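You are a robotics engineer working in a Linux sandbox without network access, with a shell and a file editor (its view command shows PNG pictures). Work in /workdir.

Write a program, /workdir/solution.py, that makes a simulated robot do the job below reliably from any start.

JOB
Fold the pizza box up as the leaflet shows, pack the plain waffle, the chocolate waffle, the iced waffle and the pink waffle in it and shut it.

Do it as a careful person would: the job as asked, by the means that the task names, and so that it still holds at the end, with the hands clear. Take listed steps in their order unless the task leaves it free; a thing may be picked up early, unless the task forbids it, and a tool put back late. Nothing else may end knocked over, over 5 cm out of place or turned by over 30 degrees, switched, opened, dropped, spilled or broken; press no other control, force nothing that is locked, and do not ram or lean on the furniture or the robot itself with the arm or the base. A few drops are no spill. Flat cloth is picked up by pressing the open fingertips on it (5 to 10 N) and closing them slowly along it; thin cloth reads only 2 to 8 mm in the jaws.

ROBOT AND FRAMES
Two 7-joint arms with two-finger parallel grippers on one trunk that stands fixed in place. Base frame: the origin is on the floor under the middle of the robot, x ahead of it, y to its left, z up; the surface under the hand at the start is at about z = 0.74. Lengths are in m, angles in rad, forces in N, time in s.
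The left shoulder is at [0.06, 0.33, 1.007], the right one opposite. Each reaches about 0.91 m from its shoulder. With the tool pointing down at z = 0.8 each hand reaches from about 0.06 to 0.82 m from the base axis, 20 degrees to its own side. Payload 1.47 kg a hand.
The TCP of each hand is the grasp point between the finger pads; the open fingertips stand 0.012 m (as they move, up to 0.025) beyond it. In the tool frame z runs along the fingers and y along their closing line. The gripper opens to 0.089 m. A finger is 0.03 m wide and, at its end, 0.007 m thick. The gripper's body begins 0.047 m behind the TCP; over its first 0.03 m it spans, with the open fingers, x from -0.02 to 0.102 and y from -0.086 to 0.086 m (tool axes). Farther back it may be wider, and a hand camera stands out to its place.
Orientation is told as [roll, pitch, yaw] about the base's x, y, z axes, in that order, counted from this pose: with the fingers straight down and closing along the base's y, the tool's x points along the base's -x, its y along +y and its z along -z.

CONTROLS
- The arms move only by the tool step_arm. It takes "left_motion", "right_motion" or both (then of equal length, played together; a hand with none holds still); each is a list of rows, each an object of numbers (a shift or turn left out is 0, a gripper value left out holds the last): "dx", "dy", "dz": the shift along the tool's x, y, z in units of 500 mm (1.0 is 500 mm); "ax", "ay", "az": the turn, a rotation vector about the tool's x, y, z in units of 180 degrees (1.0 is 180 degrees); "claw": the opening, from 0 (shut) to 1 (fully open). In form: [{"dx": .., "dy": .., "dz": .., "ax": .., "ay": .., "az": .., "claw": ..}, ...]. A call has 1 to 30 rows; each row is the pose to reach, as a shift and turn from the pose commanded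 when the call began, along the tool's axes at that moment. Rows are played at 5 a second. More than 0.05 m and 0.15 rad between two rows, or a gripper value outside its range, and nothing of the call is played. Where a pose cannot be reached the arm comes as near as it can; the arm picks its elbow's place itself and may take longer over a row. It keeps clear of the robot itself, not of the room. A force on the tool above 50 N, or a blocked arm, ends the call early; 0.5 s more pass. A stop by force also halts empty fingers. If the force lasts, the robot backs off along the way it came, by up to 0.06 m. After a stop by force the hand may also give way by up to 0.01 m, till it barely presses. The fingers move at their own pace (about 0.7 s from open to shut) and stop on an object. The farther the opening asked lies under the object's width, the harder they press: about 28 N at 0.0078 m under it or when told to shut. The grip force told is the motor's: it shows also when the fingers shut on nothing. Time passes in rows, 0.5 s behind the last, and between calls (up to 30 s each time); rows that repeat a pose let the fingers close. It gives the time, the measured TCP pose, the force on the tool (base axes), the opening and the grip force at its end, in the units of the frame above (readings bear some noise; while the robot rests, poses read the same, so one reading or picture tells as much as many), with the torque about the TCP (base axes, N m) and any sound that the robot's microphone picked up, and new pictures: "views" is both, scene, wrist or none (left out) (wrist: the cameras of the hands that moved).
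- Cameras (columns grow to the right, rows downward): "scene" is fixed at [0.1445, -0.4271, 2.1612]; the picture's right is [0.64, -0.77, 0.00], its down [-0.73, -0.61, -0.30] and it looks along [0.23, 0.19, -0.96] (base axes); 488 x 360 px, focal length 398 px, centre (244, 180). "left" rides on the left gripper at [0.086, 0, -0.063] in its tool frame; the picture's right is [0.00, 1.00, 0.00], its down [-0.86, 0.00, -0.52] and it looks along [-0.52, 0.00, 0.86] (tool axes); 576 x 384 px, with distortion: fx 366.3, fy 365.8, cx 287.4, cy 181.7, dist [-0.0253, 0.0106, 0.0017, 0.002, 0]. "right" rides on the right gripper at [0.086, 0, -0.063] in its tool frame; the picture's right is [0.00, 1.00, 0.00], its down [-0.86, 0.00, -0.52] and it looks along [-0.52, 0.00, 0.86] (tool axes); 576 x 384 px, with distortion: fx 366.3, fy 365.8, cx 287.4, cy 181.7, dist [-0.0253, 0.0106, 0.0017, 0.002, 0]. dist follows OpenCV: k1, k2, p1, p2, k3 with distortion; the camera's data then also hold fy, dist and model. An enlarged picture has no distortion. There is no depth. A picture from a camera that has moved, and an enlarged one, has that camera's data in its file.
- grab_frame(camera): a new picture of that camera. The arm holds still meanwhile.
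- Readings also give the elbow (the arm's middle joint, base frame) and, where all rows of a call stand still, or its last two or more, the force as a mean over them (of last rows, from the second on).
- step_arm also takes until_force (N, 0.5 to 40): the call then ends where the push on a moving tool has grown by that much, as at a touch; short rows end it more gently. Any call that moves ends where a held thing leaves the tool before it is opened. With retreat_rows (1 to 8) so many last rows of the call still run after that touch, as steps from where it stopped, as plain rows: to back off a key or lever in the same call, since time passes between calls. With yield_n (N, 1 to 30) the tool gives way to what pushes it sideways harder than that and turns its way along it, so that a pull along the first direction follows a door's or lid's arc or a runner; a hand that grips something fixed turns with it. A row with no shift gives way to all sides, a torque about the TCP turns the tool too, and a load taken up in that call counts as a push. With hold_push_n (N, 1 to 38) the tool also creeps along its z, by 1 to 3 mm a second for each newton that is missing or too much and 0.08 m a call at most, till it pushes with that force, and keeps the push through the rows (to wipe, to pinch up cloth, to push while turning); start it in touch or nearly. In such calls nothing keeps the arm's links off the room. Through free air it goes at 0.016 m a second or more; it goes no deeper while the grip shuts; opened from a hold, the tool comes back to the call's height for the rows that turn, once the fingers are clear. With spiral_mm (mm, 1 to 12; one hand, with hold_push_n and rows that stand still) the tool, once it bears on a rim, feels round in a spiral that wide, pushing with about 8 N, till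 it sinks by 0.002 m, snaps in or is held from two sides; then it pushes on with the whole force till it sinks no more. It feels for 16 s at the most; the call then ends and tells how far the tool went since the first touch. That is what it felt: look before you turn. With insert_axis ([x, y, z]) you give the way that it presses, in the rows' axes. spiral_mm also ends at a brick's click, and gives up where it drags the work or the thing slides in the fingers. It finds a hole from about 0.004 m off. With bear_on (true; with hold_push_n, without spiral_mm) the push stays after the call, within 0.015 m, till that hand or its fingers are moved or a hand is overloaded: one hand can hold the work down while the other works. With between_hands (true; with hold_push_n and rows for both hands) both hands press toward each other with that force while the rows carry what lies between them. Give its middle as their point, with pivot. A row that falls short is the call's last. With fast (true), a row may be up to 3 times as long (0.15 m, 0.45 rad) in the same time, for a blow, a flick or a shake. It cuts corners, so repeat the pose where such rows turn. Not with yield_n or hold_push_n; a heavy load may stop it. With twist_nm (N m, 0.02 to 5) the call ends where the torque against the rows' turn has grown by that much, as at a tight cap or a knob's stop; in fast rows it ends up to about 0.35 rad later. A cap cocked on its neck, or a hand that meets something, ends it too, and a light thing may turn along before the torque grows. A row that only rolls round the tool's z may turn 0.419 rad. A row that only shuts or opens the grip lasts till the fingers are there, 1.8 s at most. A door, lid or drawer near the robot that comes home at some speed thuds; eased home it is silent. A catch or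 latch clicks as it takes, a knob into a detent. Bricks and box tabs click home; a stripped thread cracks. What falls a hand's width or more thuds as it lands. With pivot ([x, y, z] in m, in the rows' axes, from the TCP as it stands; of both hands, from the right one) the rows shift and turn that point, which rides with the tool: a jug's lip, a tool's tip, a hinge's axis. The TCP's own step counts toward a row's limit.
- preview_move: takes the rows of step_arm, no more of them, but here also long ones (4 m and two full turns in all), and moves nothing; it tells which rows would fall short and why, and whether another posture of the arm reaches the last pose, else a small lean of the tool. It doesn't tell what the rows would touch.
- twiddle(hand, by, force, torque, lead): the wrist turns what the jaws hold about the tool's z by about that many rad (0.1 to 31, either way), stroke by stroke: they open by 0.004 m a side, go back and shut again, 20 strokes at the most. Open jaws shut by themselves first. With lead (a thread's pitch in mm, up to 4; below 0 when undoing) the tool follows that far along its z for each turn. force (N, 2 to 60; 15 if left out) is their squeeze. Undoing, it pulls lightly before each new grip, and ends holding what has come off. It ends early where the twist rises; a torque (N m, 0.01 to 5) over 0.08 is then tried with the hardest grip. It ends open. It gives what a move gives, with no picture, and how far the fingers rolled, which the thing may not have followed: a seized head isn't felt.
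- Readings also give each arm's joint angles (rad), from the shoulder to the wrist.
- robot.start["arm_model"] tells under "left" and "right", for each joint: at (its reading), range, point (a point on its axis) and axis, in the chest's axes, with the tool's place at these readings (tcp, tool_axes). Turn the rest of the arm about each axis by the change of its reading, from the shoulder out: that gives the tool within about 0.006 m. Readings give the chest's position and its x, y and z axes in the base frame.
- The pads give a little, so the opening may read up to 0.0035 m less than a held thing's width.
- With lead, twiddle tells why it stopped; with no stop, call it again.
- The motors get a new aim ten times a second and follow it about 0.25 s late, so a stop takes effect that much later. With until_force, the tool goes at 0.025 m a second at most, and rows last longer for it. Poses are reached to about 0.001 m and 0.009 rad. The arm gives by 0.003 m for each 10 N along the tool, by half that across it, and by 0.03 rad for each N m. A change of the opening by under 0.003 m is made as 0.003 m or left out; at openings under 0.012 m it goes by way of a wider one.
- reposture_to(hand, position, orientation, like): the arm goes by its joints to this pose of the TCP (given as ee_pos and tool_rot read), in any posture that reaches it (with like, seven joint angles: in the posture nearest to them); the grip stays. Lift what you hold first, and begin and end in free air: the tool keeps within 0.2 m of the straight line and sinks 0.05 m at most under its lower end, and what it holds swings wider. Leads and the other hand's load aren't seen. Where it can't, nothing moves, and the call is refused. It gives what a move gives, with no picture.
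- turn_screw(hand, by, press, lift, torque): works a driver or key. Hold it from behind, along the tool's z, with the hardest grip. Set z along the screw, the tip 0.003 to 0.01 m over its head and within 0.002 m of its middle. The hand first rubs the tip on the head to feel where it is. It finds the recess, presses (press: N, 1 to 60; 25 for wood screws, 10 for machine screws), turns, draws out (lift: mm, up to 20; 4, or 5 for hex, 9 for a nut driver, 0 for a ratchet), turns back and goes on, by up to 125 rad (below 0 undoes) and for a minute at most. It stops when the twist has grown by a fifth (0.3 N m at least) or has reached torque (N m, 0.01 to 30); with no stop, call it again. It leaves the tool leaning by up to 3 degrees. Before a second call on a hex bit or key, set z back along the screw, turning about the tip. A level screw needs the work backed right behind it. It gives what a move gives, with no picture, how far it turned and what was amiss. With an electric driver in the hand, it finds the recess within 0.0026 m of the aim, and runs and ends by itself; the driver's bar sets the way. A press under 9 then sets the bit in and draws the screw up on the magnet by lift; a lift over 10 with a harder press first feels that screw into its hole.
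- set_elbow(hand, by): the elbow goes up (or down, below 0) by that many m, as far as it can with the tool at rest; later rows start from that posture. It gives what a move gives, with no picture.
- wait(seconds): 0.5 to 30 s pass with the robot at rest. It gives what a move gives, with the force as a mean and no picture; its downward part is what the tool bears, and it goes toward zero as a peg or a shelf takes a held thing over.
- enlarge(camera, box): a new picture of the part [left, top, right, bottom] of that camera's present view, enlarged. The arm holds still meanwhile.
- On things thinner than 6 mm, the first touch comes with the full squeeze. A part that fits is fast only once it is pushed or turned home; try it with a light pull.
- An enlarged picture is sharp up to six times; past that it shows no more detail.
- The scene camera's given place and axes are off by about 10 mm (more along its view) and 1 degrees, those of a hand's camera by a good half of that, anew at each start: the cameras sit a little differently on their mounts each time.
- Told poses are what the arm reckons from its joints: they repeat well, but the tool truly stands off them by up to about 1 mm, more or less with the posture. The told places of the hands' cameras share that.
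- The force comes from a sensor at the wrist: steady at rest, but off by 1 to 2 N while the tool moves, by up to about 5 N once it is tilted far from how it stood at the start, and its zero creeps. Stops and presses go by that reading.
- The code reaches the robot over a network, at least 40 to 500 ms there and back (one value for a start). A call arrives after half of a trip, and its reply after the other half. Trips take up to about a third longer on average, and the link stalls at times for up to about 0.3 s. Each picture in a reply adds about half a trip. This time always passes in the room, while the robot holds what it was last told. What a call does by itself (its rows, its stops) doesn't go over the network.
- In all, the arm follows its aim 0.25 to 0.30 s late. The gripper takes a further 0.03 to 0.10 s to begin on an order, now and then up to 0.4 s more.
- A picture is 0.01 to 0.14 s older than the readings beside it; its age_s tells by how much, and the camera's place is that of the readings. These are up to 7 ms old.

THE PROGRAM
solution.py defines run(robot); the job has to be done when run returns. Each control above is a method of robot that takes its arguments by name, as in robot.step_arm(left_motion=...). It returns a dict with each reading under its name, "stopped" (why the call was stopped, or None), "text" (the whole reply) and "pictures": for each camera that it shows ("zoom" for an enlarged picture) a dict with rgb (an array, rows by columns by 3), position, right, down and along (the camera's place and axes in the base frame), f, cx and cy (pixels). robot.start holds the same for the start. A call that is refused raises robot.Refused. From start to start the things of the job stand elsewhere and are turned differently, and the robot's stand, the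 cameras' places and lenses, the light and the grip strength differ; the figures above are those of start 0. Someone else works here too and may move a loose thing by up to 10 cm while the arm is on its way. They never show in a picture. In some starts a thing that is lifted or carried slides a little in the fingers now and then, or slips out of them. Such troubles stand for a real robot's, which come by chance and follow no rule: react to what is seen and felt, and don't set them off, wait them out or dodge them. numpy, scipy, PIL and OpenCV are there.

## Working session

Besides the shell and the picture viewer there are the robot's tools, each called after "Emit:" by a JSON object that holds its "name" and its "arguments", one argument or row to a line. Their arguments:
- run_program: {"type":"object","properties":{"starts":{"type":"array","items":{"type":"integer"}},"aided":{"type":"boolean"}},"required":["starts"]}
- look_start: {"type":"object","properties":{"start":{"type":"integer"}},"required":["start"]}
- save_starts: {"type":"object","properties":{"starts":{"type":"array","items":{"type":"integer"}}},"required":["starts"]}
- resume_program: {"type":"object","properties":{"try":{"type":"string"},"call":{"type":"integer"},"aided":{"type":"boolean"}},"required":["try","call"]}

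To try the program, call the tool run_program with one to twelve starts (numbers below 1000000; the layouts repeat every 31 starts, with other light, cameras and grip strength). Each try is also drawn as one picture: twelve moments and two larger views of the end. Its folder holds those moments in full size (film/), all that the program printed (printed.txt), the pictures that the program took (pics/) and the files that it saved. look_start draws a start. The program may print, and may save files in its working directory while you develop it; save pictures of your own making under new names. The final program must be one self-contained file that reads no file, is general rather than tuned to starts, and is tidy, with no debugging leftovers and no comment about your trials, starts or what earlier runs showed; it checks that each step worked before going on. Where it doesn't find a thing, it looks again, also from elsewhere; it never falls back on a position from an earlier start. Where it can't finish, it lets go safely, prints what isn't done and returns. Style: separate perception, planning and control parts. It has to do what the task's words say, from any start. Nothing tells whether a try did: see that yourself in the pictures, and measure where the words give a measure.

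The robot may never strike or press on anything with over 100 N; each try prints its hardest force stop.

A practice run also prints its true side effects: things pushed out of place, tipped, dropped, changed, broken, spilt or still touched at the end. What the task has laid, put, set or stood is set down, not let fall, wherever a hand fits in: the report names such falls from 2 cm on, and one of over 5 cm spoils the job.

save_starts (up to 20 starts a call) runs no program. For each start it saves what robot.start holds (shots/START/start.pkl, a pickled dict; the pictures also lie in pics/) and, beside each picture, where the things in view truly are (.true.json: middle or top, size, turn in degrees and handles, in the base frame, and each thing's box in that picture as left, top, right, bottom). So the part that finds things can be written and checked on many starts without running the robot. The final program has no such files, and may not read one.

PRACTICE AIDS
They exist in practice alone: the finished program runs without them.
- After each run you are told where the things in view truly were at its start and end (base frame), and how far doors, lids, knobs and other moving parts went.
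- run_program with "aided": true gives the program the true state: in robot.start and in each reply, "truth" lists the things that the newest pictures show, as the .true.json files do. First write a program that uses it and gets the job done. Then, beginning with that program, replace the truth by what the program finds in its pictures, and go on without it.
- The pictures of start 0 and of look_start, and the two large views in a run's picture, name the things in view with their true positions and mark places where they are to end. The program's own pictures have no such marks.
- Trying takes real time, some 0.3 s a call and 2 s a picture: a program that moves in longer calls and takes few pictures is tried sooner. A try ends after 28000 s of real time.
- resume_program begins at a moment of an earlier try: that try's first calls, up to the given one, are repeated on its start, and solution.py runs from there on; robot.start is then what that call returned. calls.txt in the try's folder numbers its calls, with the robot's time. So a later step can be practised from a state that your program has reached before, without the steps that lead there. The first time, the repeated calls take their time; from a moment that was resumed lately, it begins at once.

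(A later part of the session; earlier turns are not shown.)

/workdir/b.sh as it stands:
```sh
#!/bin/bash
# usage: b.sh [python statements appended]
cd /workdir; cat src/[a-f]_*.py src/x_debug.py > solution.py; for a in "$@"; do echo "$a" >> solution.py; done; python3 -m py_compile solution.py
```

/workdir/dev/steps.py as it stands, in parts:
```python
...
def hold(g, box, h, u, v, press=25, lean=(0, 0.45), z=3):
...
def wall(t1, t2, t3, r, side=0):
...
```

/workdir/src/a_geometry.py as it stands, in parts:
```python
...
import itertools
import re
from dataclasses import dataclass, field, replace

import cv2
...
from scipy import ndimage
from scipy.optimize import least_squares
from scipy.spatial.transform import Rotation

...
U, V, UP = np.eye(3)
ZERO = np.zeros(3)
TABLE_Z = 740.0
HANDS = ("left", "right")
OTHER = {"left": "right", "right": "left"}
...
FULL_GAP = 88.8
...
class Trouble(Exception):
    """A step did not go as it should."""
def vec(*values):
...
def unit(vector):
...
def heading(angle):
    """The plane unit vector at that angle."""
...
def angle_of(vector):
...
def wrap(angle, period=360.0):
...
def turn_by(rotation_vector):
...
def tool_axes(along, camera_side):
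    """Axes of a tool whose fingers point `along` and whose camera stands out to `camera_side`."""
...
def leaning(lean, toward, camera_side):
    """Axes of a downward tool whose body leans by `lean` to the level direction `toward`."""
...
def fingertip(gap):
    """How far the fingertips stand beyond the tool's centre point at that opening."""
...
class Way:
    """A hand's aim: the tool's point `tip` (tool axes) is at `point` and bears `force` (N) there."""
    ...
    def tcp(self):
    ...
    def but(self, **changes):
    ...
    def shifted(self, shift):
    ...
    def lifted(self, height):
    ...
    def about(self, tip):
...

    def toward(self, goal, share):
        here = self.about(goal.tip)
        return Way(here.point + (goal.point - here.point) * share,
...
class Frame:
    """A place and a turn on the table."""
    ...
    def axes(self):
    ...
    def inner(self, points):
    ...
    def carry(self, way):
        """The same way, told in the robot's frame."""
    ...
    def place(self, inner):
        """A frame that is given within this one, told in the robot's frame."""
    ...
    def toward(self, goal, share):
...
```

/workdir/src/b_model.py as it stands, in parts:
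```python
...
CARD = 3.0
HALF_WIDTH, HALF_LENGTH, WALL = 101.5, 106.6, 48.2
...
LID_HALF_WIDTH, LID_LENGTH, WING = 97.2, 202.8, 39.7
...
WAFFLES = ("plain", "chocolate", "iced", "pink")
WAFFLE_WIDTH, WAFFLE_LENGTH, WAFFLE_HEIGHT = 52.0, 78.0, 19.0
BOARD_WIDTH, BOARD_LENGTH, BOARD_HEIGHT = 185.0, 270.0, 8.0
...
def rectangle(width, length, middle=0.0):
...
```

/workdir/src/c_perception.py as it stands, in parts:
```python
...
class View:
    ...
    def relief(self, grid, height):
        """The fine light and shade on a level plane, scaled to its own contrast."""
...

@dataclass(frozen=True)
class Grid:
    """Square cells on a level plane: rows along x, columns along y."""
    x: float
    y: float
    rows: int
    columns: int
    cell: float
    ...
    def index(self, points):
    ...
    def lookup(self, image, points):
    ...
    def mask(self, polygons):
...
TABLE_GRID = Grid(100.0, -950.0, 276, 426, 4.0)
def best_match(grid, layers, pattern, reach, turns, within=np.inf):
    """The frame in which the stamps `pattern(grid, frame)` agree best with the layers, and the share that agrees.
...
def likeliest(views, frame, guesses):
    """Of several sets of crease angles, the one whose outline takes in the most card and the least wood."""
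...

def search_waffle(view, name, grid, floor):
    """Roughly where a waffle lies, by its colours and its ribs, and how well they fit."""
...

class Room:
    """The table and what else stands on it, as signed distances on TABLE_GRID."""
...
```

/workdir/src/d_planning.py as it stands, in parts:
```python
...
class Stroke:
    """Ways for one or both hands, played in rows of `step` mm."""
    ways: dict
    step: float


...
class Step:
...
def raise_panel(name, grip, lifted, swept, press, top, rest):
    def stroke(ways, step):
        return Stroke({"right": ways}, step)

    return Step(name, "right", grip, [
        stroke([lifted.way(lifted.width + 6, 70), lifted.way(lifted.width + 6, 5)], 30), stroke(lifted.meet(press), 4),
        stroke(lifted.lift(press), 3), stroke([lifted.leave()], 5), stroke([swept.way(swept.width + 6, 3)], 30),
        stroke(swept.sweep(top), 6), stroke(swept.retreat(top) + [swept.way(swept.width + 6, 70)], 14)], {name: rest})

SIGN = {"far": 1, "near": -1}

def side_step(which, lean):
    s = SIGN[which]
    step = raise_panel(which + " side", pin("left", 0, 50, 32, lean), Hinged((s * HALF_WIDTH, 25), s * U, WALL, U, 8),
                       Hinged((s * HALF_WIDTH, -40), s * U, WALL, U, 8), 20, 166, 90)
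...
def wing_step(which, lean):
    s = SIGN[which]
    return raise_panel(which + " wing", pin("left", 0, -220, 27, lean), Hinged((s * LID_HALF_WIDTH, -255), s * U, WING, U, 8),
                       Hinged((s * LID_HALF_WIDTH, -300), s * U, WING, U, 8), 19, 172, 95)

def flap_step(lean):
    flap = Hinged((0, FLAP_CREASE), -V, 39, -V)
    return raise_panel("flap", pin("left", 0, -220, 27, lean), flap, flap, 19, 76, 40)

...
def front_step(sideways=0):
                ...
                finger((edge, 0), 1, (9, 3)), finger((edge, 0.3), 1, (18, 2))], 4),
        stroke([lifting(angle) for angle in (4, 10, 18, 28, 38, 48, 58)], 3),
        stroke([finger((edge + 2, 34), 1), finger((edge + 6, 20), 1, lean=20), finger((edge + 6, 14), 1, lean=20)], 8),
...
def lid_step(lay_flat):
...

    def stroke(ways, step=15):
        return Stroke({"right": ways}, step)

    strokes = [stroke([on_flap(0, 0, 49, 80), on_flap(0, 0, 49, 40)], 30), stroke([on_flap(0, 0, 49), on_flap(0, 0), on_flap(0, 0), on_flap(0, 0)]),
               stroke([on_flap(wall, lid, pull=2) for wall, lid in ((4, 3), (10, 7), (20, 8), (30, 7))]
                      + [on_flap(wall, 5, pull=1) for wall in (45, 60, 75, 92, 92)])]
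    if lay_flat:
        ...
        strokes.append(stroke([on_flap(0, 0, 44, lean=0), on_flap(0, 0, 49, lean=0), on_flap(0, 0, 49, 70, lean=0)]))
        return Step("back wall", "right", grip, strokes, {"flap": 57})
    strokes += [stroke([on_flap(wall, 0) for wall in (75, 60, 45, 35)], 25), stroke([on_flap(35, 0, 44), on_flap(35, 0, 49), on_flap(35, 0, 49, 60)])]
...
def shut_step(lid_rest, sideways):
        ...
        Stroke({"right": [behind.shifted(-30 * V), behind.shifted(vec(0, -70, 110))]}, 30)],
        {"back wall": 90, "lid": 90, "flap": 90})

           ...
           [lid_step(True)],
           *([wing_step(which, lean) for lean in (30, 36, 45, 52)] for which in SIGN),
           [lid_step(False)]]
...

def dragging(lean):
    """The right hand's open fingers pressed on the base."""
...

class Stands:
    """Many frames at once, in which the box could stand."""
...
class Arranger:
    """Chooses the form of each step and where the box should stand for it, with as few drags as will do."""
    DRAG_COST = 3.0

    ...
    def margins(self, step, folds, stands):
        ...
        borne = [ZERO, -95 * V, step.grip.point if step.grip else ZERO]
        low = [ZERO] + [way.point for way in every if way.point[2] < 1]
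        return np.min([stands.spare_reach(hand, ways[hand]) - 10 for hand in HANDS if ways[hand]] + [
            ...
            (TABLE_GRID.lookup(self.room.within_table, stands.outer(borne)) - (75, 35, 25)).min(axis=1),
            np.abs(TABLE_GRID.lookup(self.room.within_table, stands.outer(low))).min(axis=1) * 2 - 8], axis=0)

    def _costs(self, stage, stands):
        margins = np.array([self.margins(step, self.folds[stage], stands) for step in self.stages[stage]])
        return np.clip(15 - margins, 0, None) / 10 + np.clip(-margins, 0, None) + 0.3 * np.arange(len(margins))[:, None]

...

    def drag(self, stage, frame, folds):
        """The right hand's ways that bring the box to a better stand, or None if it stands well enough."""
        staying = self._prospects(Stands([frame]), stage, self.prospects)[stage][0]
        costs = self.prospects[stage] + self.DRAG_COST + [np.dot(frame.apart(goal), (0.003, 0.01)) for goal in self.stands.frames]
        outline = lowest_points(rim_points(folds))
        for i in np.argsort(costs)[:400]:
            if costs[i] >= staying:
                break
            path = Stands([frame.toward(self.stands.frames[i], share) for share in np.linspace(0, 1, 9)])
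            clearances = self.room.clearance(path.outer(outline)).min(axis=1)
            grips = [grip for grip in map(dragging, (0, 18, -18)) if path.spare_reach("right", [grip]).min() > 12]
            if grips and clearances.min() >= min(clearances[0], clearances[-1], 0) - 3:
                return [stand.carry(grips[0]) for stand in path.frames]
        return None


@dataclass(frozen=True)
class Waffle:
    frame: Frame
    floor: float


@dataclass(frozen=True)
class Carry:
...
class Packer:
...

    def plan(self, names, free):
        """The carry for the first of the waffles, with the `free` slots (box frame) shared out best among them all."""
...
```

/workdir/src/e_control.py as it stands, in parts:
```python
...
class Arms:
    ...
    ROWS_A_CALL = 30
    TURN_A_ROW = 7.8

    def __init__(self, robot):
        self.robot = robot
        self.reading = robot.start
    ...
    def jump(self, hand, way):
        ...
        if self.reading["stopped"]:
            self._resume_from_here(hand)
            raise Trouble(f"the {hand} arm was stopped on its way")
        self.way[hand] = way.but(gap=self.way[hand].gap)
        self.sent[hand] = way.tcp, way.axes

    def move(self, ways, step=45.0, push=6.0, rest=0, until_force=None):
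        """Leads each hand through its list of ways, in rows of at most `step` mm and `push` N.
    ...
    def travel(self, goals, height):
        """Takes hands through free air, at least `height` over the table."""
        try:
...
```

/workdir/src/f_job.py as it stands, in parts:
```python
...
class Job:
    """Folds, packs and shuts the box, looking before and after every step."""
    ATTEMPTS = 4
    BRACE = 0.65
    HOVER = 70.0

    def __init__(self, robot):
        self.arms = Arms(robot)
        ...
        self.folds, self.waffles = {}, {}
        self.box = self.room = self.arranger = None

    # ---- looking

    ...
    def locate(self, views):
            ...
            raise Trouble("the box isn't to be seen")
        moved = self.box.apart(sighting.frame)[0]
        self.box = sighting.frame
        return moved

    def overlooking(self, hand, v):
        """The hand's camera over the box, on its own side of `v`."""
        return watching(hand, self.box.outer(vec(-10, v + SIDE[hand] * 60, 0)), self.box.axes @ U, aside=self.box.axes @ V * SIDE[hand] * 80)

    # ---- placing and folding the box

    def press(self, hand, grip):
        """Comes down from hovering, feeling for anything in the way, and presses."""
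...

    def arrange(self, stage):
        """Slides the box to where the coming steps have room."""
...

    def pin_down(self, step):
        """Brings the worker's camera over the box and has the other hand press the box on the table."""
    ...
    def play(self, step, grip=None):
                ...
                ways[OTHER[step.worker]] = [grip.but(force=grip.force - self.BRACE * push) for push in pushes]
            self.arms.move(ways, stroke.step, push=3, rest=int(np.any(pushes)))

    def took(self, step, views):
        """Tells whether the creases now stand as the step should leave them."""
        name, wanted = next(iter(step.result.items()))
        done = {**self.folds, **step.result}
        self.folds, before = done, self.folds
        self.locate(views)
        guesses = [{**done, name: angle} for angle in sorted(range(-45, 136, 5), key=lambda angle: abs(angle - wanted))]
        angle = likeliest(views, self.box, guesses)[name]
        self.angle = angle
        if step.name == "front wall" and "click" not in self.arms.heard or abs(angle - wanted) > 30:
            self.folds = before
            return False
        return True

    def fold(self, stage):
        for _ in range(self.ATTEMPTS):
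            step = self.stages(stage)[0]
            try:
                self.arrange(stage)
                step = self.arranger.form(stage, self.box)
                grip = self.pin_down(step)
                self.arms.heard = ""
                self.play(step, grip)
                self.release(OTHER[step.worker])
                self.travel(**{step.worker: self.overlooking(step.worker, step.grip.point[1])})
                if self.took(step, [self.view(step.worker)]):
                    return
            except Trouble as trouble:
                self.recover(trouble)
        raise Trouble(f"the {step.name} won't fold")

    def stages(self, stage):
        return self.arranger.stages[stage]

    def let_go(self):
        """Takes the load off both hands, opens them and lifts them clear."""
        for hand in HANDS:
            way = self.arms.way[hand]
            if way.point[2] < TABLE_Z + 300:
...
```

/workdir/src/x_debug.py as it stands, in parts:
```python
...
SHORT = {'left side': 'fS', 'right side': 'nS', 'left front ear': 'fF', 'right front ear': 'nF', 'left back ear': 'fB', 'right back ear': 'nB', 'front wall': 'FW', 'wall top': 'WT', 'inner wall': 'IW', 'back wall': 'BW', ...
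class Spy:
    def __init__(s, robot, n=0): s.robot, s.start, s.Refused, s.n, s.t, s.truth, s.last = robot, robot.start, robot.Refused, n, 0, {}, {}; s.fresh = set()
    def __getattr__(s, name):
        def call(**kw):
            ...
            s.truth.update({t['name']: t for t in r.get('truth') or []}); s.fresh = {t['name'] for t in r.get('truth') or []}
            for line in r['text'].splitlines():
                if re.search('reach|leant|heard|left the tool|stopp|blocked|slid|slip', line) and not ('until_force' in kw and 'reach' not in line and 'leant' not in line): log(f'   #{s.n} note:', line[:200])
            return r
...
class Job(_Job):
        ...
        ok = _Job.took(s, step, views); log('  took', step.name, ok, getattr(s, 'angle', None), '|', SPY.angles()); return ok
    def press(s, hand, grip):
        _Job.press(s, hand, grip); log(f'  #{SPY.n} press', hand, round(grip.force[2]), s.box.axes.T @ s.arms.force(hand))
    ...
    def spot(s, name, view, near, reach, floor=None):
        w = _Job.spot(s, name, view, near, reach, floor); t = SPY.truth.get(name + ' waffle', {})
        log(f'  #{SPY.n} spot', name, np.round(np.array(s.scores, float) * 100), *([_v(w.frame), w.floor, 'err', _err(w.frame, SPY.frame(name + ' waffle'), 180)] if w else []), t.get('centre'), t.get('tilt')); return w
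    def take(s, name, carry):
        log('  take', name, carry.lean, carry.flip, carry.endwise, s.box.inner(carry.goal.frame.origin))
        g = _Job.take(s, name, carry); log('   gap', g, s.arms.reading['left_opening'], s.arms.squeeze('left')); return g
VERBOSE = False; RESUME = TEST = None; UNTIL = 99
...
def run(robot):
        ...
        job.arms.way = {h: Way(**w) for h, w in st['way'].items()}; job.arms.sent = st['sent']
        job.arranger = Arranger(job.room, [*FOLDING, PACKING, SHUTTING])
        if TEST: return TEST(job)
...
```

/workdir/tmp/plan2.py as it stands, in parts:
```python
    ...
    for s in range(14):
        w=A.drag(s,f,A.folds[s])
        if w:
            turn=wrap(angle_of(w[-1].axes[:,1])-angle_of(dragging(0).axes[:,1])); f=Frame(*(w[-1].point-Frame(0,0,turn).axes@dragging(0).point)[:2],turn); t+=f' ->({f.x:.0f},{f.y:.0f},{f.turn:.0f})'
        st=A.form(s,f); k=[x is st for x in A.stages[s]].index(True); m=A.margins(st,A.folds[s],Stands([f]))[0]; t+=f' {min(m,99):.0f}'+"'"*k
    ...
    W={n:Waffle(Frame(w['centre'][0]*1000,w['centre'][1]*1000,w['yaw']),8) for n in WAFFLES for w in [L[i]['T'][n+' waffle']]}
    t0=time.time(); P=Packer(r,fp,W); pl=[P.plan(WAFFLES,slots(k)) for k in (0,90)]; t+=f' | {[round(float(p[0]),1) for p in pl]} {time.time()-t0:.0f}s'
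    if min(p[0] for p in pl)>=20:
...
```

```bash
cd /workdir; cp -r src tmp/src_0305; python3 - <<'E'
def edit(path,*pairs):
    s=open(path).read()
    for a,b in pairs:
        assert s.count(a)==1,(path,s.count(a),a[:60]); s=s.replace(a,b)
    open(path,'w').write(s)
def between(path,a,b,new):
    s=open(path).read(); i=s.index(a); j=s.index(b,i) if b else len(s); open(path,'w').write(s[:i]+new+s[j:])
open('tmp/ed.py','w').write('''def edit(path,*pairs):
    s=open(path).read()
    for a,b in pairs:
        assert s.count(a)==1,(path,s.count(a),a[:60]); s=s.replace(a,b)
    open(path,'w').write(s)
def between(path,a,b,new):
    s=open(path).read(); i=s.index(a); j=s.index(b,i) if b else len(s); open(path,'w').write(s[:i]+new+s[j:])
C,D,E,F,X=('/workdir/src/'+n+'.py' for n in ('c_perception','d_planning','e_control','f_job','x_debug'))
''')
C,D='src/c_perception.py','src/d_planning.py'
between(C,'def search_waffle','class Room:','''def waffle_masks(name, grid, frame):
    """The cells of a waffle's coated part, of its bare end and of a ring around it."""
    whole, end, around = (grid.mask([frame.outer(rectangle(*size))]).astype(float) for size in (
        (WAFFLE_WIDTH, WAFFLE_LENGTH), (WAFFLE_WIDTH, 18, 30), (WAFFLE_WIDTH + 24, WAFFLE_LENGTH + 24)))
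    bare = whole * end * (name != "plain")
    return whole - bare, bare, around - whole


@dataclass(frozen=True)
class Waffle:
    """Where a waffle lies, and how high its underside is over the table."""
    frame: Frame
    floor: float


def find_waffle(view, name, near, reach, box, floor=None):
    """The waffle, if the view shows its colours and its ribs within `reach` of `near`."""
    def pattern(grid, frame):
        coated, bare, ring = waffle_masks(name, grid, frame)
        return [coated - 0.4 * (bare + ring), bare - 0.2 * ring, 1.2 * rib_stamp(grid, frame)]

    grid, height = Grid.around(near, reach + 60, 2.0), CARD if floor is None else floor
    tints = view.tints(grid, height + WAFFLE_HEIGHT / 2)
    layers = [tints[name], tints["plain"], view.relief(grid, height + WAFFLE_HEIGHT)]
    frame, _ = best_match(grid, layers, pattern, 66, range(0, 180 if name == "plain" else 360, 5))
    coated, _, ring = (mask > 0 for mask in waffle_masks(name, grid, frame))
    if floor is None:
        on_table = tints["wood"][ring].sum() > tints["board"][ring].sum()
        floor = CARD if np.abs(box.inner(frame.origin)).max() < HALF_WIDTH else 0.0 if on_table else BOARD_HEIGHT
    close = Grid.around(frame.origin, 62, 1.0)
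    frame, ribs = best_match(close, [view.relief(close, floor + WAFFLE_HEIGHT)], lambda grid, frame: [rib_stamp(grid, frame)],
                             48, frame.turn + np.arange(-6, 6.1, 1), within=7)
    SCORES[:] = tints[name][coated].mean(), ribs, tints["wood"][ring].mean(), tints["board"][ring].mean()
    return Waffle(frame, floor) if tints[name][coated].mean() > 0.5 and ribs > 1.0 else None


SCORES = []


''')
edit(D,('''@dataclass(frozen=True)
class Waffle:
    frame: Frame
    floor: float


''',''),
('''    """Ways for one or both hands, played in rows of `step` mm."""
    ways: dict
    step: float
''','''    """Ways for one or both hands, played in rows of `step` mm; at its end the worker may have to feel the card."""
    ways: dict
    step: float
    feels_push: bool = False
    feels_card: bool = False
'''),
('''    def stroke(ways, step):
        return Stroke({"right": ways}, step)

    return Step(name, "right", grip, [''','''    def stroke(ways, step, **checks):
        return Stroke({"right": ways}, step, **checks)

    return Step(name, "right", grip, ['''),
('stroke(lifted.lift(press), 3), stroke','stroke(lifted.lift(press), 3, feels_push=True), stroke'),
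('Hinged((s * HALF_WIDTH, 25), s * U, WALL, U, 8),','Hinged((s * HALF_WIDTH, 15), s * U, WALL, U),'),
('Hinged((s * LID_HALF_WIDTH, -255), s * U, WING, U, 8),','Hinged((s * LID_HALF_WIDTH, -262), s * U, WING, U),'),
('WING, U, 8), 19, 172, 95)','WING, U, 8), 21, 172, 98)'),
('flap, flap, 19, 76, 40)','flap, flap, 20, 76, 38)'),
('pin("left", 0, -220, 27, lean), Hinged','pin("left", 0, -220, 29, lean), Hinged'),
('''    def stroke(ways, step):
        return Stroke({"left": ways}, step)

    def lifting''','''    def stroke(ways, step, **checks):
        return Stroke({"left": ways}, step, **checks)

    def lifting'''),
('38, 48, 58)], 3),','38, 48, 58)], 3, feels_push=True),'),
('''    def stroke(ways, step=15):
        return Stroke({"right": ways}, step)
''','''    def stroke(ways, step=15, **checks):
        return Stroke({"right": ways}, step, **checks)
'''),
('for wall in (45, 60, 75, 92, 92)])]','for wall in (45, 60, 75, 92, 92)], feels_card=True)]'),
('{"flap": 57}','{"flap": 47, "back wall": 4}'),
('SIGN = {"far": 1, "near": -1}','SIGN = {"near": -1, "far": 1}'),
('for lean in (30, 36, 45, 52)] for which in SIGN)','for lean in (36, 45, 52)] for which in SIGN)'),
('{"back wall": 90, "lid": 90, "flap": 90}','{"lid": 92, "back wall": 89, "flap": 88}'),
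)
between(D,'def dragging','class Stands','''# The right hand's holds for sliding the box: its fingertips pressed on the flat blank, or its jaws on the near side wall.
PRESSED_HOLDS = [Way(vec(0, -10, CARD), leaning(lean, -U, U), vec(-np.sign(lean) * TIP_HALF_WIDTH, 0, fingertip(FULL_GAP)), FULL_GAP, UP * 20)
                 for lean in (0, 18, -18)]
PINCHED_HOLDS = [Way(vec(-HALF_WIDTH - 1, -25, 28), leaning(lean, -V, side * V), TIP_MIDDLE) for lean in (0, 20) for side in (1, -1)]


''')
between(D,'    def drag(self, stage','@dataclass(frozen=True)\nclass Carry','''    def drag(self, stage, frame, folds):
        """A hold and the frames through which to slide the box to a better stand, or None if it stands well enough.

        Pressed fingertips can't turn the flat blank, so that is only shifted.
        """
        staying = self._prospects(Stands([frame]), stage, self.prospects)[stage][0]
        apart = np.array([frame.apart(goal) for goal in self.stands.frames])
        costs = self.prospects[stage] + apart @ (0.003, 0.01) + (self.DRAG_COST if folds else 3 * self.DRAG_COST + 1000 * (apart[:, 1] > 3.6))
        outline = lowest_points(rim_points(folds))
        for i in np.argsort(costs)[:400]:
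            if costs[i] >= staying:
                break
            goal = self.stands.frames[i] if folds else replace(self.stands.frames[i], turn=frame.turn)
            path = Stands([frame.toward(goal, share) for share in np.linspace(0, 1, 9)])
            clearances = self.room.clearance(path.outer(outline)).min(axis=1)
            holds = [hold for hold in (PINCHED_HOLDS if folds else PRESSED_HOLDS) if path.spare_reach("right", [hold]).min() > 12
                     and all(abs(lean_and_roll("right", stand.carry(hold))[1]) < 125 for stand in (frame, goal))]
            if holds and clearances.min() >= min(clearances[0], clearances[-1], 0) - 3:
                return holds[0], path.frames
        return None


''')
edit(D,('DRAG_COST = 3.0','DRAG_COST = 2.0'))
E
python3 tmp/col2.py; python3 - <<'E'
s=open('/workdir/tmp/plan2.py').read()
a=s.index("            turn=wrap(angle_of"); b=s.index("t+=f' ->")
s=s[:a]+"            f=w[1][-1]; "+s[b:]
open('/workdir/tmp/plan2.py','w').write(s)
E
```

```text
near side  | (17, 2, 3) card 61 | (21, 2, 1) card 59
far side  | (14, 2, 4) card 25 | (21, 2, 3) card 20
near front ear  | (70, 1, 13) card 29 | (81, 1, 13) card 29
far front ear  | (70, 1, 13) card 29 | (76, 1, 13) card 29
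front wall  | (4, 8, 3) card 28
near back ear  | (12, 1, 13) card 9
far back ear  | (12, 1, 13) card 9
flap  | (97, 5, 4) card 43 | (107, 5, 4) card 30 | (84, 5, 4) card 30 | (102, 5, 4) card 17
back wall  | (30, 2, 7) card 9
near wing  | (20, 1, 2) card 28 | (15, 2, 5) card 30 | (23, 2, 5) card 17
far wing  | (23, 1, 2) card 28 | (29, 5, 12) card 30 | (42, 5, 12) card 17
lid  | (30, 2, 7) card 9
shut  | (44, 5, 1) card  | (42, 5, 1) card 
```

```bash
cd /workdir; (python3 tmp/plan2.py $(seq 0 15) > tmp/o1.txt 2>&1 &) ; python3 tmp/plan2.py $(seq 16 30) > tmp/o2.txt 2>&1; sleep 15; cat tmp/o1.txt tmp/o2.txt; python3 -c "
import pickle,numpy as np
L=pickle.load(open('tmp/layouts.pkl','rb')); print({i:tuple(int(x) for x in L[i]['box']) for i in range(31)})"
```

```text
0 3s ->(505,-260,-25) 12 ->(457,-220,14) 28 60 17 60 21 31 ->(377,-140,21) 26 29 26 16 29 29 27 | [5.5, 0.0] 0s
1 3s ->(493,-400,14) 17 ->(381,-320,28) 44 26 36 21 32 51 ->(381,-140,28) 21 26 33 ->(381,-140,7) 48 51 51 31 | [5.5, 0.0] 0s
2 3s 20 ->(465,-80,14) 16 16 16 16 29 29 28 29 29 ->(513,-80,-28) 23 23 47 19 | [5.5, 0.0] 0s
3 3s ->(501,-240,20) 13 13 13 12' 13 13 13 ->(501,-120,21) 12'' 12 12' ->(501,-160,-14) 11' 13 13'' 6' | [5.5, 0.7] 0s
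4 3s -3 ->(441,-100,14) 15 21 19 22 16 45 27 45 37 ->(425,-100,7) 15 29 29 29 | [5.5, 0.0] 0s
5 3s 0 ->(557,-160,-14) 15 29 ->(557,-60,-7) 18' 29 29 29 28' 16 29 29 16 19 29' | [44.9, 42.8] 0s 38L 20W 20L 0W
6 3s ->(533,-280,-3) 28 28 28 ->(501,-260,35) 10 10 13 13 ->(501,-160,-7) 13''' 13 1' 13'' 13 13'' ->(517,-180,-28) 2' | [5.5, 0.7] 0s
7 3s 51 ->(489,-40,0) 24 45 45 26 45 45 45 45 11 36 45 45 45 | [5.5, 0.0] 0s
8 3s -2 ->(465,-160,14) 20 20 20 20 27 24 ->(385,-120,21) 38 45 26 15' 45 45 21 | [5.5, 0.0] 0s
9 3s 17 ->(513,-80,0) 19 29 16 29 29 29 14 29 29 29 29 29 29' | [84.2, 80.0] 0s 45L 20L 45L 20L
10 3s 0' ->(517,-120,14) 22 28 27 23 29 29 ->(517,-100,0) 18' 29 21 21 29 20 19' | [5.5, 0.0] 0s
11 3s 17 ->(473,-80,14) 17 21 21 19 29 29 23 29 29 12 29 29 22 | [5.5, 0.0] 0s
12 2s 19 ->(469,-100,14) 28 28 28 22 29 29 29' 29 29 ->(501,-60,-21) 35 30 61 19 | [5.5, 0.0] 0s
13 2s 14 ->(517,-140,14) 29 29 16 29 29 29 ->(533,-40,7) 20 30 16 26 30 30 15 | [44.2, 40.0] 0s 30L 0W 20L 0W
14 2s 20 ->(501,-220,28) 32 35 21 35 61 43 ->(469,-120,14) 19' 19 19 19 19 19 15' | [5.5, 0.0] 0s
15 2s 0 ->(517,-160,21) 24 28 24 28 29 29 ->(517,-60,0) 26 27 29 29 27 29 ->(517,-20,-21) -4 | [5.5, 0.0] 0s
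16 3s 63 ->(485,-80,7) 29 37 35 37 45 45 23 45 16 45 45 45 19 | [5.5, 1.3] 0s
17 3s ->(301,-60,-21) 13 13 ->(333,-100,0) 21 17 20 ->(349,60,28) 17 12 17 15 23 ->(349,60,0) 33 33 33 33 | [5.5, 0.0] 0s
18 3s ->(605,-200,-14) 17 ->(509,-220,14) 29 29 29' 22 29 29 ->(509,-100,14) 16'' 16 13 11 16 16 8' | [5.5, 0.0] 0s
19 3s 0 10 10 ->(521,-240,21) 26' 11 29 29 ->(505,-60,14) 13 13 13 13 13 13 13 | [5.8, 3.0] 0s
20 3s ->(509,-240,2) 20 ->(445,-240,21) 20 59 31 57 34 31 ->(381,-140,21) 24 29 29 19 29 29 25 | [5.5, 0.7] 0s
21 3s 24 40 65 63' 26 51 65 18' 65 0 20 65 21 21' | [5.5, 0.0] 0s
22 3s 1 ->(485,-80,7) 38 45 45 31 45 45 23 45 16 20 45 45 19 | [5.5, 0.0] 0s
23 3s 26 12 41 41 24 45 19 ->(421,-120,21) 18 29 29 20 29 29 19 | [5.5, 0.0] 0s
24 3s 12 ->(437,-20,14) 28 28 28 22 45 45 45 45 27 16' 45 45 35 | [5.5, 0.0] 0s
25 3s 9 ->(525,-120,14) 15 29 20 23 29 29 ->(525,-60,0) 21 29 29 29 29 29 10 | [5.5, 0.0] 0s
26 3s 0 ->(489,-260,21) 20 41 36' 15 45 31 ->(473,-140,0) 15' 24 4 17 24 22 ->(505,-160,-35) 15' | [5.5, 0.0] 0s
27 3s ->(505,-380,7) 17 ->(393,-320,28) 28 23 28 16 42 31 ->(361,-160,28) 15 15 15 ->(457,-160,-14) 25 28 18 10' | [5.5, 0.0] 0s
28 3s 7' ->(533,-180,28) 16 26 19 26 41 15 ->(517,-100,0) 18' 29 21 21 29 20 19' | [5.5, 1.3] 0s
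29 2s 16 ->(521,-160,21) 15 25 20 29 29 29 ->(521,-100,0) 16' 29 18 18 29 17 20' | [5.7, 5.7] 0s
30 2s ->(485,-140,1) 16 4 16 16' 8 27 27 22'' 93 21' 8 93 14 9' | [5.5, 0.2] 0s
{0: (458, -267, -25), 1: (472, -236, 14), 2: (555, -76, -4), 3: (636, -312, 20), 4: (553, -240, -15), 5: (610, -138, -5), 6: (655, -243, -3), 7: (562, -55, -12), 8: (593, -136, -7), 9: (610, -249, 5), 10: (565, -108, 3), 11: (590, -181, 12), 12: (578, -81, -13), 13: (590, -160, -25), 14: (574, -201, 7), 15: (642, -120, 4), 16: (557, -113, -14), 17: (420, -226, -21), 18: (653, -196, -14), 19: (563, -231, -13), 20: (450, -220, 2), 21: (503, -113, 0), 22: (625, -95, -5), 23: (487, -165, 22), 24: (559, -46, 3), 25: (639, -135, -16), 26: (523, -247, 16), 27: (426, -229, 7), 28: (624, -274, 0), 29: (593, -230, -12), 30: (460, -209, 1)}
```

```bash
cd /workdir; python3 - <<'E'
exec(open('tmp/ed.py').read())
edit('src/a_geometry.py',('import re\n','import re\nfrom contextlib import suppress\n'),('from scipy.optimize import least_squares\n',''),
('''    def toward(self, goal, share):
        return Frame(''','''    def within(self, outer):
        """This frame, told within another."""
        return Frame(*outer.inner(self.origin)[:2], self.turn - outer.turn)

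    def toward(self, goal, share):
        return Frame('''))
edit(D,
('low = [ZERO] + [way.point for way in every if way.point[2] < 1]','edges = [ZERO] + [way.point for way in every if way.point[2] < 1 and way.force[:2].any()]'),
('np.abs(TABLE_GRID.lookup(self.room.within_table, stands.outer(low))).min(axis=1) * 2 - 8]','np.abs(TABLE_GRID.lookup(self.room.within_table, stands.outer(edges)) - 3).min(axis=1) * 4 - 24]'),
('np.clip(-margins, 0, None) + 0.3','2 * np.clip(2 - margins, 0, None) + 0.3'),
('def drag(self, stage, frame, folds):','def drag(self, stage, frame, folds, leave):'),
('''        Pressed fingertips can't turn the flat blank, so that is only shifted.
''','''        With `leave`, the box is to go some way off in any case. Pressed fingertips can't turn the flat blank, so that is only shifted.
'''),
('stage, self.prospects)[stage][0]\n','stage, self.prospects)[stage][0] + 12 * leave\n'),
('''        outline = lowest_points(rim_points(folds))
''','''        costs += 1000 * leave * (apart[:, 0] < 35)
        outline = lowest_points(rim_points(folds))
'''))
edit(E,('''                self._resume_from_here(hand)

    def _row_count''','''                self._resume_from_here(hand)
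            if here.tcp[2] > TABLE_Z + self.HIGH and np.abs(self.joints(hand)[[0, 2, 4]]).max() > self.WOUND_UP:
                with suppress(self.robot.Refused):
                    self.jump(hand, goals[hand])

    def _row_count'''),
('''"""Takes hands through free air, at least `height` over the table."""''','''"""Takes hands through free air, at least `height` over the table; an arm that ends high up unwinds its joints."""'''),
('    TURN_A_ROW = 7.8\n','    TURN_A_ROW = 7.8\n    HIGH = 220.0\n    WOUND_UP = 1.7\n'))
between(F,'        moved = self.box.apart','    def overlooking','''        moved = self.box.apart(sighting.frame)[0]
        self.set_box(sighting.frame)
        return moved

    def set_box(self, frame):
        """Notes the box's new place; what lies in it has gone along."""
        self.waffles.update({name: Waffle(frame.place(waffle.frame.within(self.box)), CARD)
                             for name, waffle in self.waffles.items() if waffle.floor == CARD})
        self.box = frame

''')
between(F,'    def arrange','    def pin_down','''    def slide(self, hold, frames):
        """Slides the box through the frames with the right hand."""
        ways, gap = [frame.carry(hold) for frame in frames], max(hold.gap, 36.0)
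        friction = -0.3 * hold.force[2] * unit(ways[-1].point - ways[0].point + UP * 5) * (1, 1, 0)
        self.travel(left=resting("left"), right=ways[0].lifted(self.HOVER).but(gap=gap))
        self.press("right", ways[0].but(gap=gap))
        self.arms.move({"right": ways[:1]}, rest=2)
        self.arms.move({"right": [way.but(force=way.force + friction) for way in ways[1:]] + ways[-1:]}, 12)
        self.set_box(frames[-1])
        self.arms.move({"right": [ways[-1].but(gap=gap)]}, rest=1)
        self.release("right")
        self.travel(right=self.overlooking("right", 0))
        self.locate([self.view("right")])

    def arrange(self, stage, leave=False):
        """Brings the box to where the coming steps have room; with `leave`, to another such place."""
        for attempt in range(self.ATTEMPTS):
            drag = self.arranger.drag(stage, self.box, self.folds, leave and not attempt)
            if not drag:
                return
            self.slide(*drag)

''')
between(F,'''            self.arms.move(ways, stroke.step''',None,'''            self.arms.move(ways, stroke.step, push=3, rest=int(np.any(pushes)))
            if stroke.feels_push and self.arms.force(step.worker) @ unit(pushes[-1]) < 0.35 * np.linalg.norm(pushes[-1]):
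                raise Trouble(f"the edge of the {step.name} slipped off the finger")

    def took(self, step, views):
        """Tells whether the creases now stand as the step should leave them."""
        name, wanted = next(iter(step.result.items()))
        done = {**self.folds, **step.result}
        self.folds, before = done, self.folds
        self.locate(views)
        guesses = [{**done, name: angle} for angle in sorted(range(-45, 136, 5), key=lambda angle: abs(angle - wanted))]
        angle = likeliest(views, self.box, guesses)[name]
        self.angle = angle
        if step.name == "front wall" and "click" not in self.arms.heard or abs(angle - wanted) > 30:
            self.folds = before
            return False
        return True

    def fold(self, stage):
        for attempt in range(self.ATTEMPTS):
            try:
                self.arrange(stage, leave=attempt == 2)
                step = self.arranger.form(stage, self.box)
                grip = self.pin_down(step)
                self.arms.heard = ""
                self.play(step, grip)
                self.release(OTHER[step.worker])
                self.travel(**{step.worker: self.overlooking(step.worker, step.grip.point[1])})
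                if self.took(step, [self.view(step.worker)]):
                    return
            except Trouble as trouble:
                self.recover(trouble)
        raise Trouble(f"the {FOLDING[stage][0].name} won't fold")

    def let_go(self):
        """Takes the load off both hands, sets down what they hold, opens them and lifts them clear."""
        with suppress(Trouble):
            if self.holding:
                way = self.arms.way["left"]
                self.arms.move({"left": [way.lifted(TABLE_Z + 3 - way.point[2])]}, 4, until_force=2.5)
        self.holding = False
        for hand in HANDS:
            way = self.arms.way[hand].lifted(2)
            opened = way.but(gap=min(max(way.gap + 14, 30), FULL_GAP))
            with suppress(Trouble):
                if way.point[2] < TABLE_Z + 300:
                    self.arms.move({hand: [way, opened, opened, opened, opened.lifted(self.HOVER)]}, 15)
        for hand in HANDS:
            try:
                self.travel(**{hand: resting(hand)})
            except Trouble:
                with suppress(Trouble, self.arms.robot.Refused):
                    self.arms.jump(hand, resting(hand))

    def recover(self, trouble):
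        print(f"trying again: {trouble}")
        self.let_go()
        self.travel(right=self.overlooking("right", -30))
        self.locate([self.view("right")])

    # ---- packing and shutting

    def spot(self, name, view, near, reach, floor=None):
        return find_waffle(view, name, near, reach, self.box, floor)

    def find(self, names):
        """Looks for the waffles where they were last seen, then over the board, the box and the table around."""
        board, box = self.room.board.origin, self.box.origin
        missing = list(names)
        last = [self.waffles[name].frame.origin for name in names[:1] if name in self.waffles]
        for point in last + [board, box, (board + box) / 2, board - U * 200, board + V * 150, board + U * 120, box + V * 200]:
            top = unit((point - SHOULDER["left"]) * (1, 1, 0))
            self.travel(left=watching("left", point - top * 30, top, 330, gap=FULL_GAP))
            view = self.view("left")
            seen = {name: self.spot(name, view, point, 220) for name in missing}
            self.waffles.update({name: waffle for name, waffle in seen.items() if waffle})
            missing = [name for name in missing if not seen[name]]
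            if not missing:
                return
        raise Trouble(f"the {missing[0]} waffle isn't to be seen")

    def take(self, name, carry):
        """Grips the waffle softly and lifts it; gives the way in which it was gripped."""
        waffle = self.waffles[name]
        grip = grasp(waffle.floor, carry.lean, carry.flip, carry.endwise)
        opened = grip.but(gap=min(grip.gap + Packer.APPROACH, FULL_GAP))
        self.travel(left=waffle.frame.carry(opened).lifted(self.HOVER).but(gap=FULL_GAP))
        seen = self.spot(name, self.view("left"), waffle.frame.origin, 30, waffle.floor)
        if not seen or seen.frame.apart(waffle.frame)[0] > 12 or abs(wrap(seen.frame.turn - waffle.frame.turn, 180)) > 12:
            raise Trouble(f"the {name} waffle has been moved")
        frame = replace(seen.frame, turn=waffle.frame.turn + wrap(seen.frame.turn - waffle.frame.turn, 180))
        self.arms.move({"left": [frame.carry(opened).lifted(28)]}, 20)
        if self.arms.move({"left": [frame.carry(opened)]}, 4, until_force=3):
            raise Trouble(f"a finger met something beside the {name} waffle")
        for squeeze in (5, 8.2):
            held = frame.carry(grip).but(gap=grip.gap - squeeze)
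            self.arms.move({"left": [held]}, rest=2)
            if self.arms.squeeze("left") > 1.5:
                break
        self.holding = True
        self.arms.move({"left": [held.lifted(10), held.lifted(self.CARRY - waffle.floor)]}, 12)
        self.check_held(name)
        return held

    def check_held(self, name):
        if self.arms.squeeze("left") < 0.5:
            self.holding = False
            raise Trouble(f"the {name} waffle isn't in the fingers")

    def bring(self, name, carry, gap):
        """Carries the waffle over its goal; gives the way that sets it down there, however it sits in the fingers."""
        goal = carry.goal
        for _ in range(self.ATTEMPTS):
            way = goal.frame.carry(grasp(goal.floor, carry.lean, -1, carry.endwise)).but(gap=gap)
            self.arms.travel({"left": way.lifted(self.CARRY - goal.floor)}, 0)
            self.check_held(name)
            slot = goal.frame.within(self.box)
            if self.locate([self.view("right")]) < 6 or goal.floor != CARD:
                break
            goal = Waffle(self.box.place(slot), CARD)
        held = self.spot(name, self.view("left"), goal.frame.origin, 30, self.CARRY)
        along = unit(way.axes[:, 0] * (1, 1, 0))
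        return way.shifted(along * (along @ (goal.frame.origin - held.frame.origin))) if held else way

    def set_down(self, name, way, width):
        """Lowers the waffle till it is borne, and lets it go."""
        touched = self.arms.move({"left": [way.lifted(-1)]}, 4, until_force=2.5)
        self.check_held(name)
        if touched and self.arms.way["left"].about(way.tip).point[2] > way.point[2] + 14:
            self.arms.move({"left": [way.lifted(self.CARRY)]}, 10)
            return False
        opened = self.arms.way["left"].but(gap=min(width + Packer.RELEASE, FULL_GAP))
        self.arms.move({"left": [opened]}, rest=2)
        self.holding = False
        self.arms.move({"left": [opened.lifted(25), opened.lifted(self.HOVER)]}, 10)
        return True

    def carry_over(self, name, carry):
        """Takes the waffle to the carry's goal, or back to where it was if something is in the way there."""
        width = WAFFLE_LENGTH if carry.endwise else WAFFLE_WIDTH
        held = self.take(name, carry)
        if not self.set_down(name, self.bring(name, carry, held.gap), width):
            self.arms.travel({"left": held.lifted(self.CARRY)}, 0)
            self.set_down(name, held, width)
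            raise Trouble(f"the {name} waffle met something on its way down")
        self.waffles[name] = carry.goal

    def is_packed(self, name):
        corners = self.waffles[name].frame.outer(rectangle(WAFFLE_WIDTH, WAFFLE_LENGTH))
        return np.abs(self.box.inner(corners) - (0, -2, 0)).max() < 90

    def pack_next(self, waiting, turn):
        """Packs the first of the waiting waffles, or brings it to where it can be taken better."""
        self.arrange(len(FOLDING))
        self.travel(right=self.overlooking("right", -110))
        packer = Packer(self.room, self.box, self.waffles)
        self.carry_over(waiting[0], packer.plan(waiting, turn)[1] or packer.relay(waiting[0]))

    def pack(self):
        self.arrange(len(FOLDING))
        self.travel(right=self.overlooking("right", -110))
        self.locate([self.view("right")])
        self.find(WAFFLES)
        turn = min((0, 90), key=lambda turn: Packer(self.room, self.box, self.waffles).plan(WAFFLES, turn)[0])
        for _ in range(self.ATTEMPTS * len(WAFFLES)):
            waiting = [name for name in WAFFLES if not self.is_packed(name)]
            if not waiting:
                return
            try:
                self.pack_next(waiting, turn)
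                self.find(waiting[:1] + [name for name in WAFFLES if name not in waiting])
            except Trouble as trouble:
                self.recover(trouble)
                self.find(WAFFLES)
        raise Trouble("not all the waffles are packed")

    def shut(self):
        stage = len(FOLDING) + 1
        self.arrange(stage)
        self.travel(left=self.overlooking("left", 0), right=self.overlooking("right", -110))
        self.locate([self.view(hand) for hand in HANDS])
        step = self.arranger.form(stage, self.box)
        self.play(step)
        self.travel(left=self.overlooking("left", 0), right=self.overlooking("right", 0))
        self.took(step, [self.view(hand) for hand in HANDS])


def run(robot):
    job = Job(robot)
    try:
        job.survey()
        for stage in range(len(FOLDING)):
            job.fold(stage)
        job.pack()
        job.shut()
    except Trouble as trouble:
        print(f"not done: {trouble}")
    job.let_go()
''')
edit(F,('ATTEMPTS = 4','ATTEMPTS = 5'),('    HOVER = 70.0\n','    HOVER = 70.0\n    CARRY = 58.0\n'),
('        self.box = self.room = self.arranger = None\n','        self.box = self.room = self.arranger = None\n        self.holding = False\n'))
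between(D,'    def plan(self, names, free)','        puts = ','''    def free_slots(self, names, turn):
        """As many slots as there are names, the farthest from all other waffles."""
        others = [waffle.frame for name, waffle in self.waffles.items() if name not in names]
        frames = [self.box.place(slot) for slot in slots(turn)]
        return sorted(frames, key=lambda frame: -min([frame.apart(other)[0] for other in others], default=0))[:len(names)]

    def plan(self, names, turn):
        """The cost of packing these waffles and the carry for the first, with the free slots shared out best among them."""
        goals, leans = [Waffle(frame, CARD) for frame in self.free_slots(names, turn)], (0, 10, 20, 30)
''')
# debug wrapper
edit(X,("            for line in r['text'].splitlines():\n","            print_joints(s.n, name, r)\n            for line in r['text'].splitlines():\n"),
("class Spy:","""_jl = open('joints.txt', 'w')
def print_joints(n, name, r):
    if 'left_joint angles' in r and name != 'grab_frame':
        _print(n, name, round(r['time_s']), *[f"| {np.round(np.array(r[h + '_ee_pos']) * 1000).astype(int).tolist()} {np.round(r[h + '_joint angles'], 1).tolist()} gap {r[h + '_opening'] * 1000:.1f} sq {r[h + '_grasp_force']}" for h in HANDS], file=_jl); _jl.flush()
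    if name == 'reposture_to' and n > 2: log(f'   #{n} jump')
class Spy:"""),
("np.array(s.scores, float)","np.array(SCORES, float)"),
("log('   gap', g,","log('   gap', g.gap,"),
("    def press(s, hand, grip):","""    def slide(s, hold, frames):
        log('  slide', _v(frames[0]), _v(frames[-1]), 'pinch' if not hold.force.any() else 'press'); _Job.slide(s, hold, frames)
    def press(s, hand, grip):"""),
("way={h:","waffles={n: (_v(w.frame), w.floor) for n, w in s.waffles.items()}, way={h:"),
("        job.arranger = Arranger(","        job.waffles = {n: Waffle(Frame(*f), z) for n, (f, z) in st.get('waffles', {}).items()}\n        job.arranger = Arranger("))
E
sed -i 's/A.drag(s,f,A.folds\[s\])/A.drag(s,f,A.folds[s],False)/; s/P.plan(WAFFLES,slots(k))/P.plan(WAFFLES,k)/' tmp/plan2.py
(python3 tmp/plan2.py $(seq 0 15) > tmp/o1.txt 2>&1 &) ; python3 tmp/plan2.py $(seq 16 30) > tmp/o2.txt 2>&1; sleep 15; cat tmp/o1.txt tmp/o2.txt; ./b.sh
```

```text
0 3s ->(505,-260,-25) 12 ->(457,-220,14) 28 60 17 60 21 31 ->(377,-140,21) 26 29 26 16 29 29 27 | [5.5, 0.0] 0s
1 3s ->(493,-400,14) 17 ->(381,-320,28) 44 26 36 21 32 51 ->(381,-140,28) 21 26 33 ->(381,-140,7) 48 51 51 31 | [5.5, 0.0] 0s
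2 3s 20 ->(465,-80,14) 16 16 16 16 29 29 28 29 29 ->(513,-80,-28) 23 23 47 19 | [5.5, 0.0] 0s
3 3s ->(501,-240,20) 13 13 13 12' 13 13 13 ->(501,-120,21) 12'' 12 12' ->(501,-160,-14) 11' 13 13'' 6' | [5.5, 0.7] 0s
4 3s ->(537,-220,-15) 17 ->(441,-100,14) 15 21 19 22 16 45 27 45 37 ->(425,-100,7) 15 29 29 29 | [5.5, 0.0] 0s
5 3s 12 ->(557,-160,-14) 15 29 ->(557,-60,-7) 18' 29 29 29 28' 16 29 29 16 19 29' | [44.9, 42.8] 0s 38L 20W 20L 0W
6 3s ->(533,-280,-3) 28 28 28 ->(501,-260,35) 10 10 13 13 ->(501,-160,0) 8''' 8 8'' 8'' ->(517,-180,-28) 24 24''''' 2' | [7.3, 1.7] 0s
7 3s 51 ->(489,-40,0) 24 45 45 26 45 45 45 45 11 36 45 45 45 | [5.5, 0.0] 0s
8 3s ->(561,-160,-7) 24 ->(465,-160,14) 20 20 20 20 27 24 ->(385,-120,21) 38 45 26 15' 45 45 21 | [5.5, 0.0] 0s
9 3s 17 ->(513,-80,0) 19 29 16 29 29 29 14 29 29 29 29 29 29' | [84.2, 80.0] 0s 45L 20L 45L 20L
10 3s ->(517,-160,3) 29 29 29 29' 26 29 29 ->(517,-100,0) 18' 29 21 21 29 20 19' | [5.5, 0.0] 0s
11 3s 17 ->(473,-80,14) 17 21 21 19 29 29 23 29 29 12 29 29 22 | [5.5, 0.0] 0s
12 3s 19 ->(469,-100,14) 28 28 28 22 29 29 29' 29 29 ->(501,-60,-21) 35 30 61 19 | [5.5, 0.0] 0s
13 3s 14 ->(517,-140,14) 29 29 16 29 29 29 ->(533,-40,7) 20 30 28 26 30 30 15 | [44.2, 40.0] 0s 30L 0W 20L 0W
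14 3s 20 ->(501,-220,28) 32 35 21 35 61 43 ->(469,-120,14) 19' 19 19 19 19 19 15' | [5.5, 0.0] 0s
15 3s ->(517,-200,4) 29 29 29 13' 26 29 29 ->(517,-60,0) 26 27 29 29 27 29 ->(517,-20,-21) -4 | [5.5, 0.0] 0s
16 3s 63 ->(485,-80,7) 29 37 35 37 45 45 23 45 28 45 45 45 19 | [5.5, 1.3] 0s
17 3s ->(301,-60,-21) 13 13 ->(333,-100,0) 21 17 20 ->(349,60,28) 17 12 17 15 23 ->(349,60,0) 33 33 33 33 | [5.5, 0.0] 0s
18 3s ->(605,-200,-14) 17 ->(509,-220,14) 29 29 29' 22 29 29 ->(509,-100,14) 16'' 16 13 11 16 16 8' | [5.5, 0.0] 0s
19 3s ->(553,-240,-13) 20 21 20 ->(521,-220,14) 16' 24 29 29 ->(505,-60,14) 13 13 13 13 13 13 13 | [5.8, 3.0] 0s
20 3s ->(509,-240,2) 20 ->(445,-240,21) 20 59 31 57 34 31 ->(381,-140,21) 24 29 29 19 29 29 25 | [5.5, 0.7] 0s
21 3s 48 40 65 63' 26 51 65 ->(517,-60,0) 26 58 28 50 58 47 16 | [5.5, 0.0] 0s
22 3s 1 ->(485,-80,7) 38 45 45 31 45 45 23 45 28 20 45 45 19 | [5.5, 0.0] 0s
23 3s 26 12 41 41 24 45 19 ->(421,-120,21) 18 29 29 20 29 29 19 | [5.5, 0.0] 0s
24 3s 12 ->(437,-20,14) 28 28 28 22 45 45 45 45 27 16' 45 45 35 | [5.5, 0.0] 0s
25 3s 9 ->(525,-120,14) 15 29 20 23 29 29 ->(525,-60,0) 21 29 29 29 29 29 10 | [5.5, 0.0] 0s
26 3s ->(489,-260,16) 2 19 37 28' 14 45 39 ->(473,-140,0) 15' 24 4 17 24 22 ->(505,-160,-35) 15' | [5.5, 0.0] 0s
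27 3s ->(505,-380,7) 17 ->(393,-320,28) 28 23 28 16 42 31 ->(361,-160,28) 15 15 15 ->(457,-160,-14) 25 28 18 10' | [5.5, 0.0] 0s
28 3s 7' ->(533,-180,28) 16 26 19 26 41 15 ->(517,-100,0) 18' 29 21 21 29 20 19' | [5.5, 1.3] 0s
29 3s 16 ->(521,-160,21) 15 25 20 29 29 29 ->(521,-100,0) 16' 29 18 18 29 17 20' | [5.7, 5.7] 0s
30 3s ->(485,-140,1) 16 4 16 16' 8 27 27 22'' 93 21' 8 93 14 9' | [5.5, 0.2] 0s
```

```bash
cd /workdir; python3 - <<'E'
exec(open('tmp/ed.py').read())
between(D,'def lean_and_roll','@dataclass(frozen=True)\nclass Stroke','''def lean_and_roll(hand, way):
    """The tool's lean as a rotation vector in the upright tool's axes, and how far its camera is turned from pointing away from the shoulder."""
    across = np.cross(-UP, way.axes[:, 2])
    sine = np.linalg.norm(across)
    lean = across / max(sine, 1e-9) * np.degrees(np.arctan2(sine, -way.axes[2, 2]))
    upright = turn_by(-lean) @ way.axes
    return lean @ upright, wrap(angle_of(upright[:, 0]) - angle_of(way.tcp - SHOULDER[hand]))


def route(hand, here, goal, height):
    """Up to `height` over the table, across and down, with the wrist rolling the way that its stops allow."""
    start, end = (way.about(ZERO).lifted(max(0.0, TABLE_Z + height - way.tcp[2])) for way in (here, goal))
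    (first_lean, first_roll), (last_lean, last_roll) = lean_and_roll(hand, start), lean_and_roll(hand, end)
    count = int(max(abs(last_roll - first_roll) / 40, np.linalg.norm(end.point - start.point) / 220)) + 1
    ways = [start]
    for share in np.arange(1, count + 1) / count:
        way = start.toward(end, share)
        camera_side = vec(*heading(angle_of(way.point - SHOULDER[hand]) + first_roll + (last_roll - first_roll) * share), 0)
        ways.append(way.but(axes=tool_axes(-UP, camera_side) @ turn_by(first_lean + (last_lean - first_lean) * share)))
    return ways + [goal]


''')
E
python3 - <<'E'
exec(open('/workdir/tmp/lib.py').read())
a=Frame(500,300,20).carry(grasp(8,20,1)); b=Frame(500,-100,80).carry(grasp(3,20,-1))
r=route('left',a,b,0)
for w in r: print(w.tcp,w.axes[2],w.axes[:,0])
E
./b.sh
```

```text
[500.66 298.2  778.49] [ 0.34  0.   -0.94] [-0.32  0.88  0.34]
[499.38  99.26 775.99] [ 0.34  0.   -0.94] [0.65 0.68 0.34]
[498.11 -99.67 773.49] [ 0.34 -0.   -0.94] [ 0.93 -0.16  0.34]
[498.11 -99.67 773.49] [ 0.34  0.   -0.94] [ 0.93 -0.16  0.34]
```

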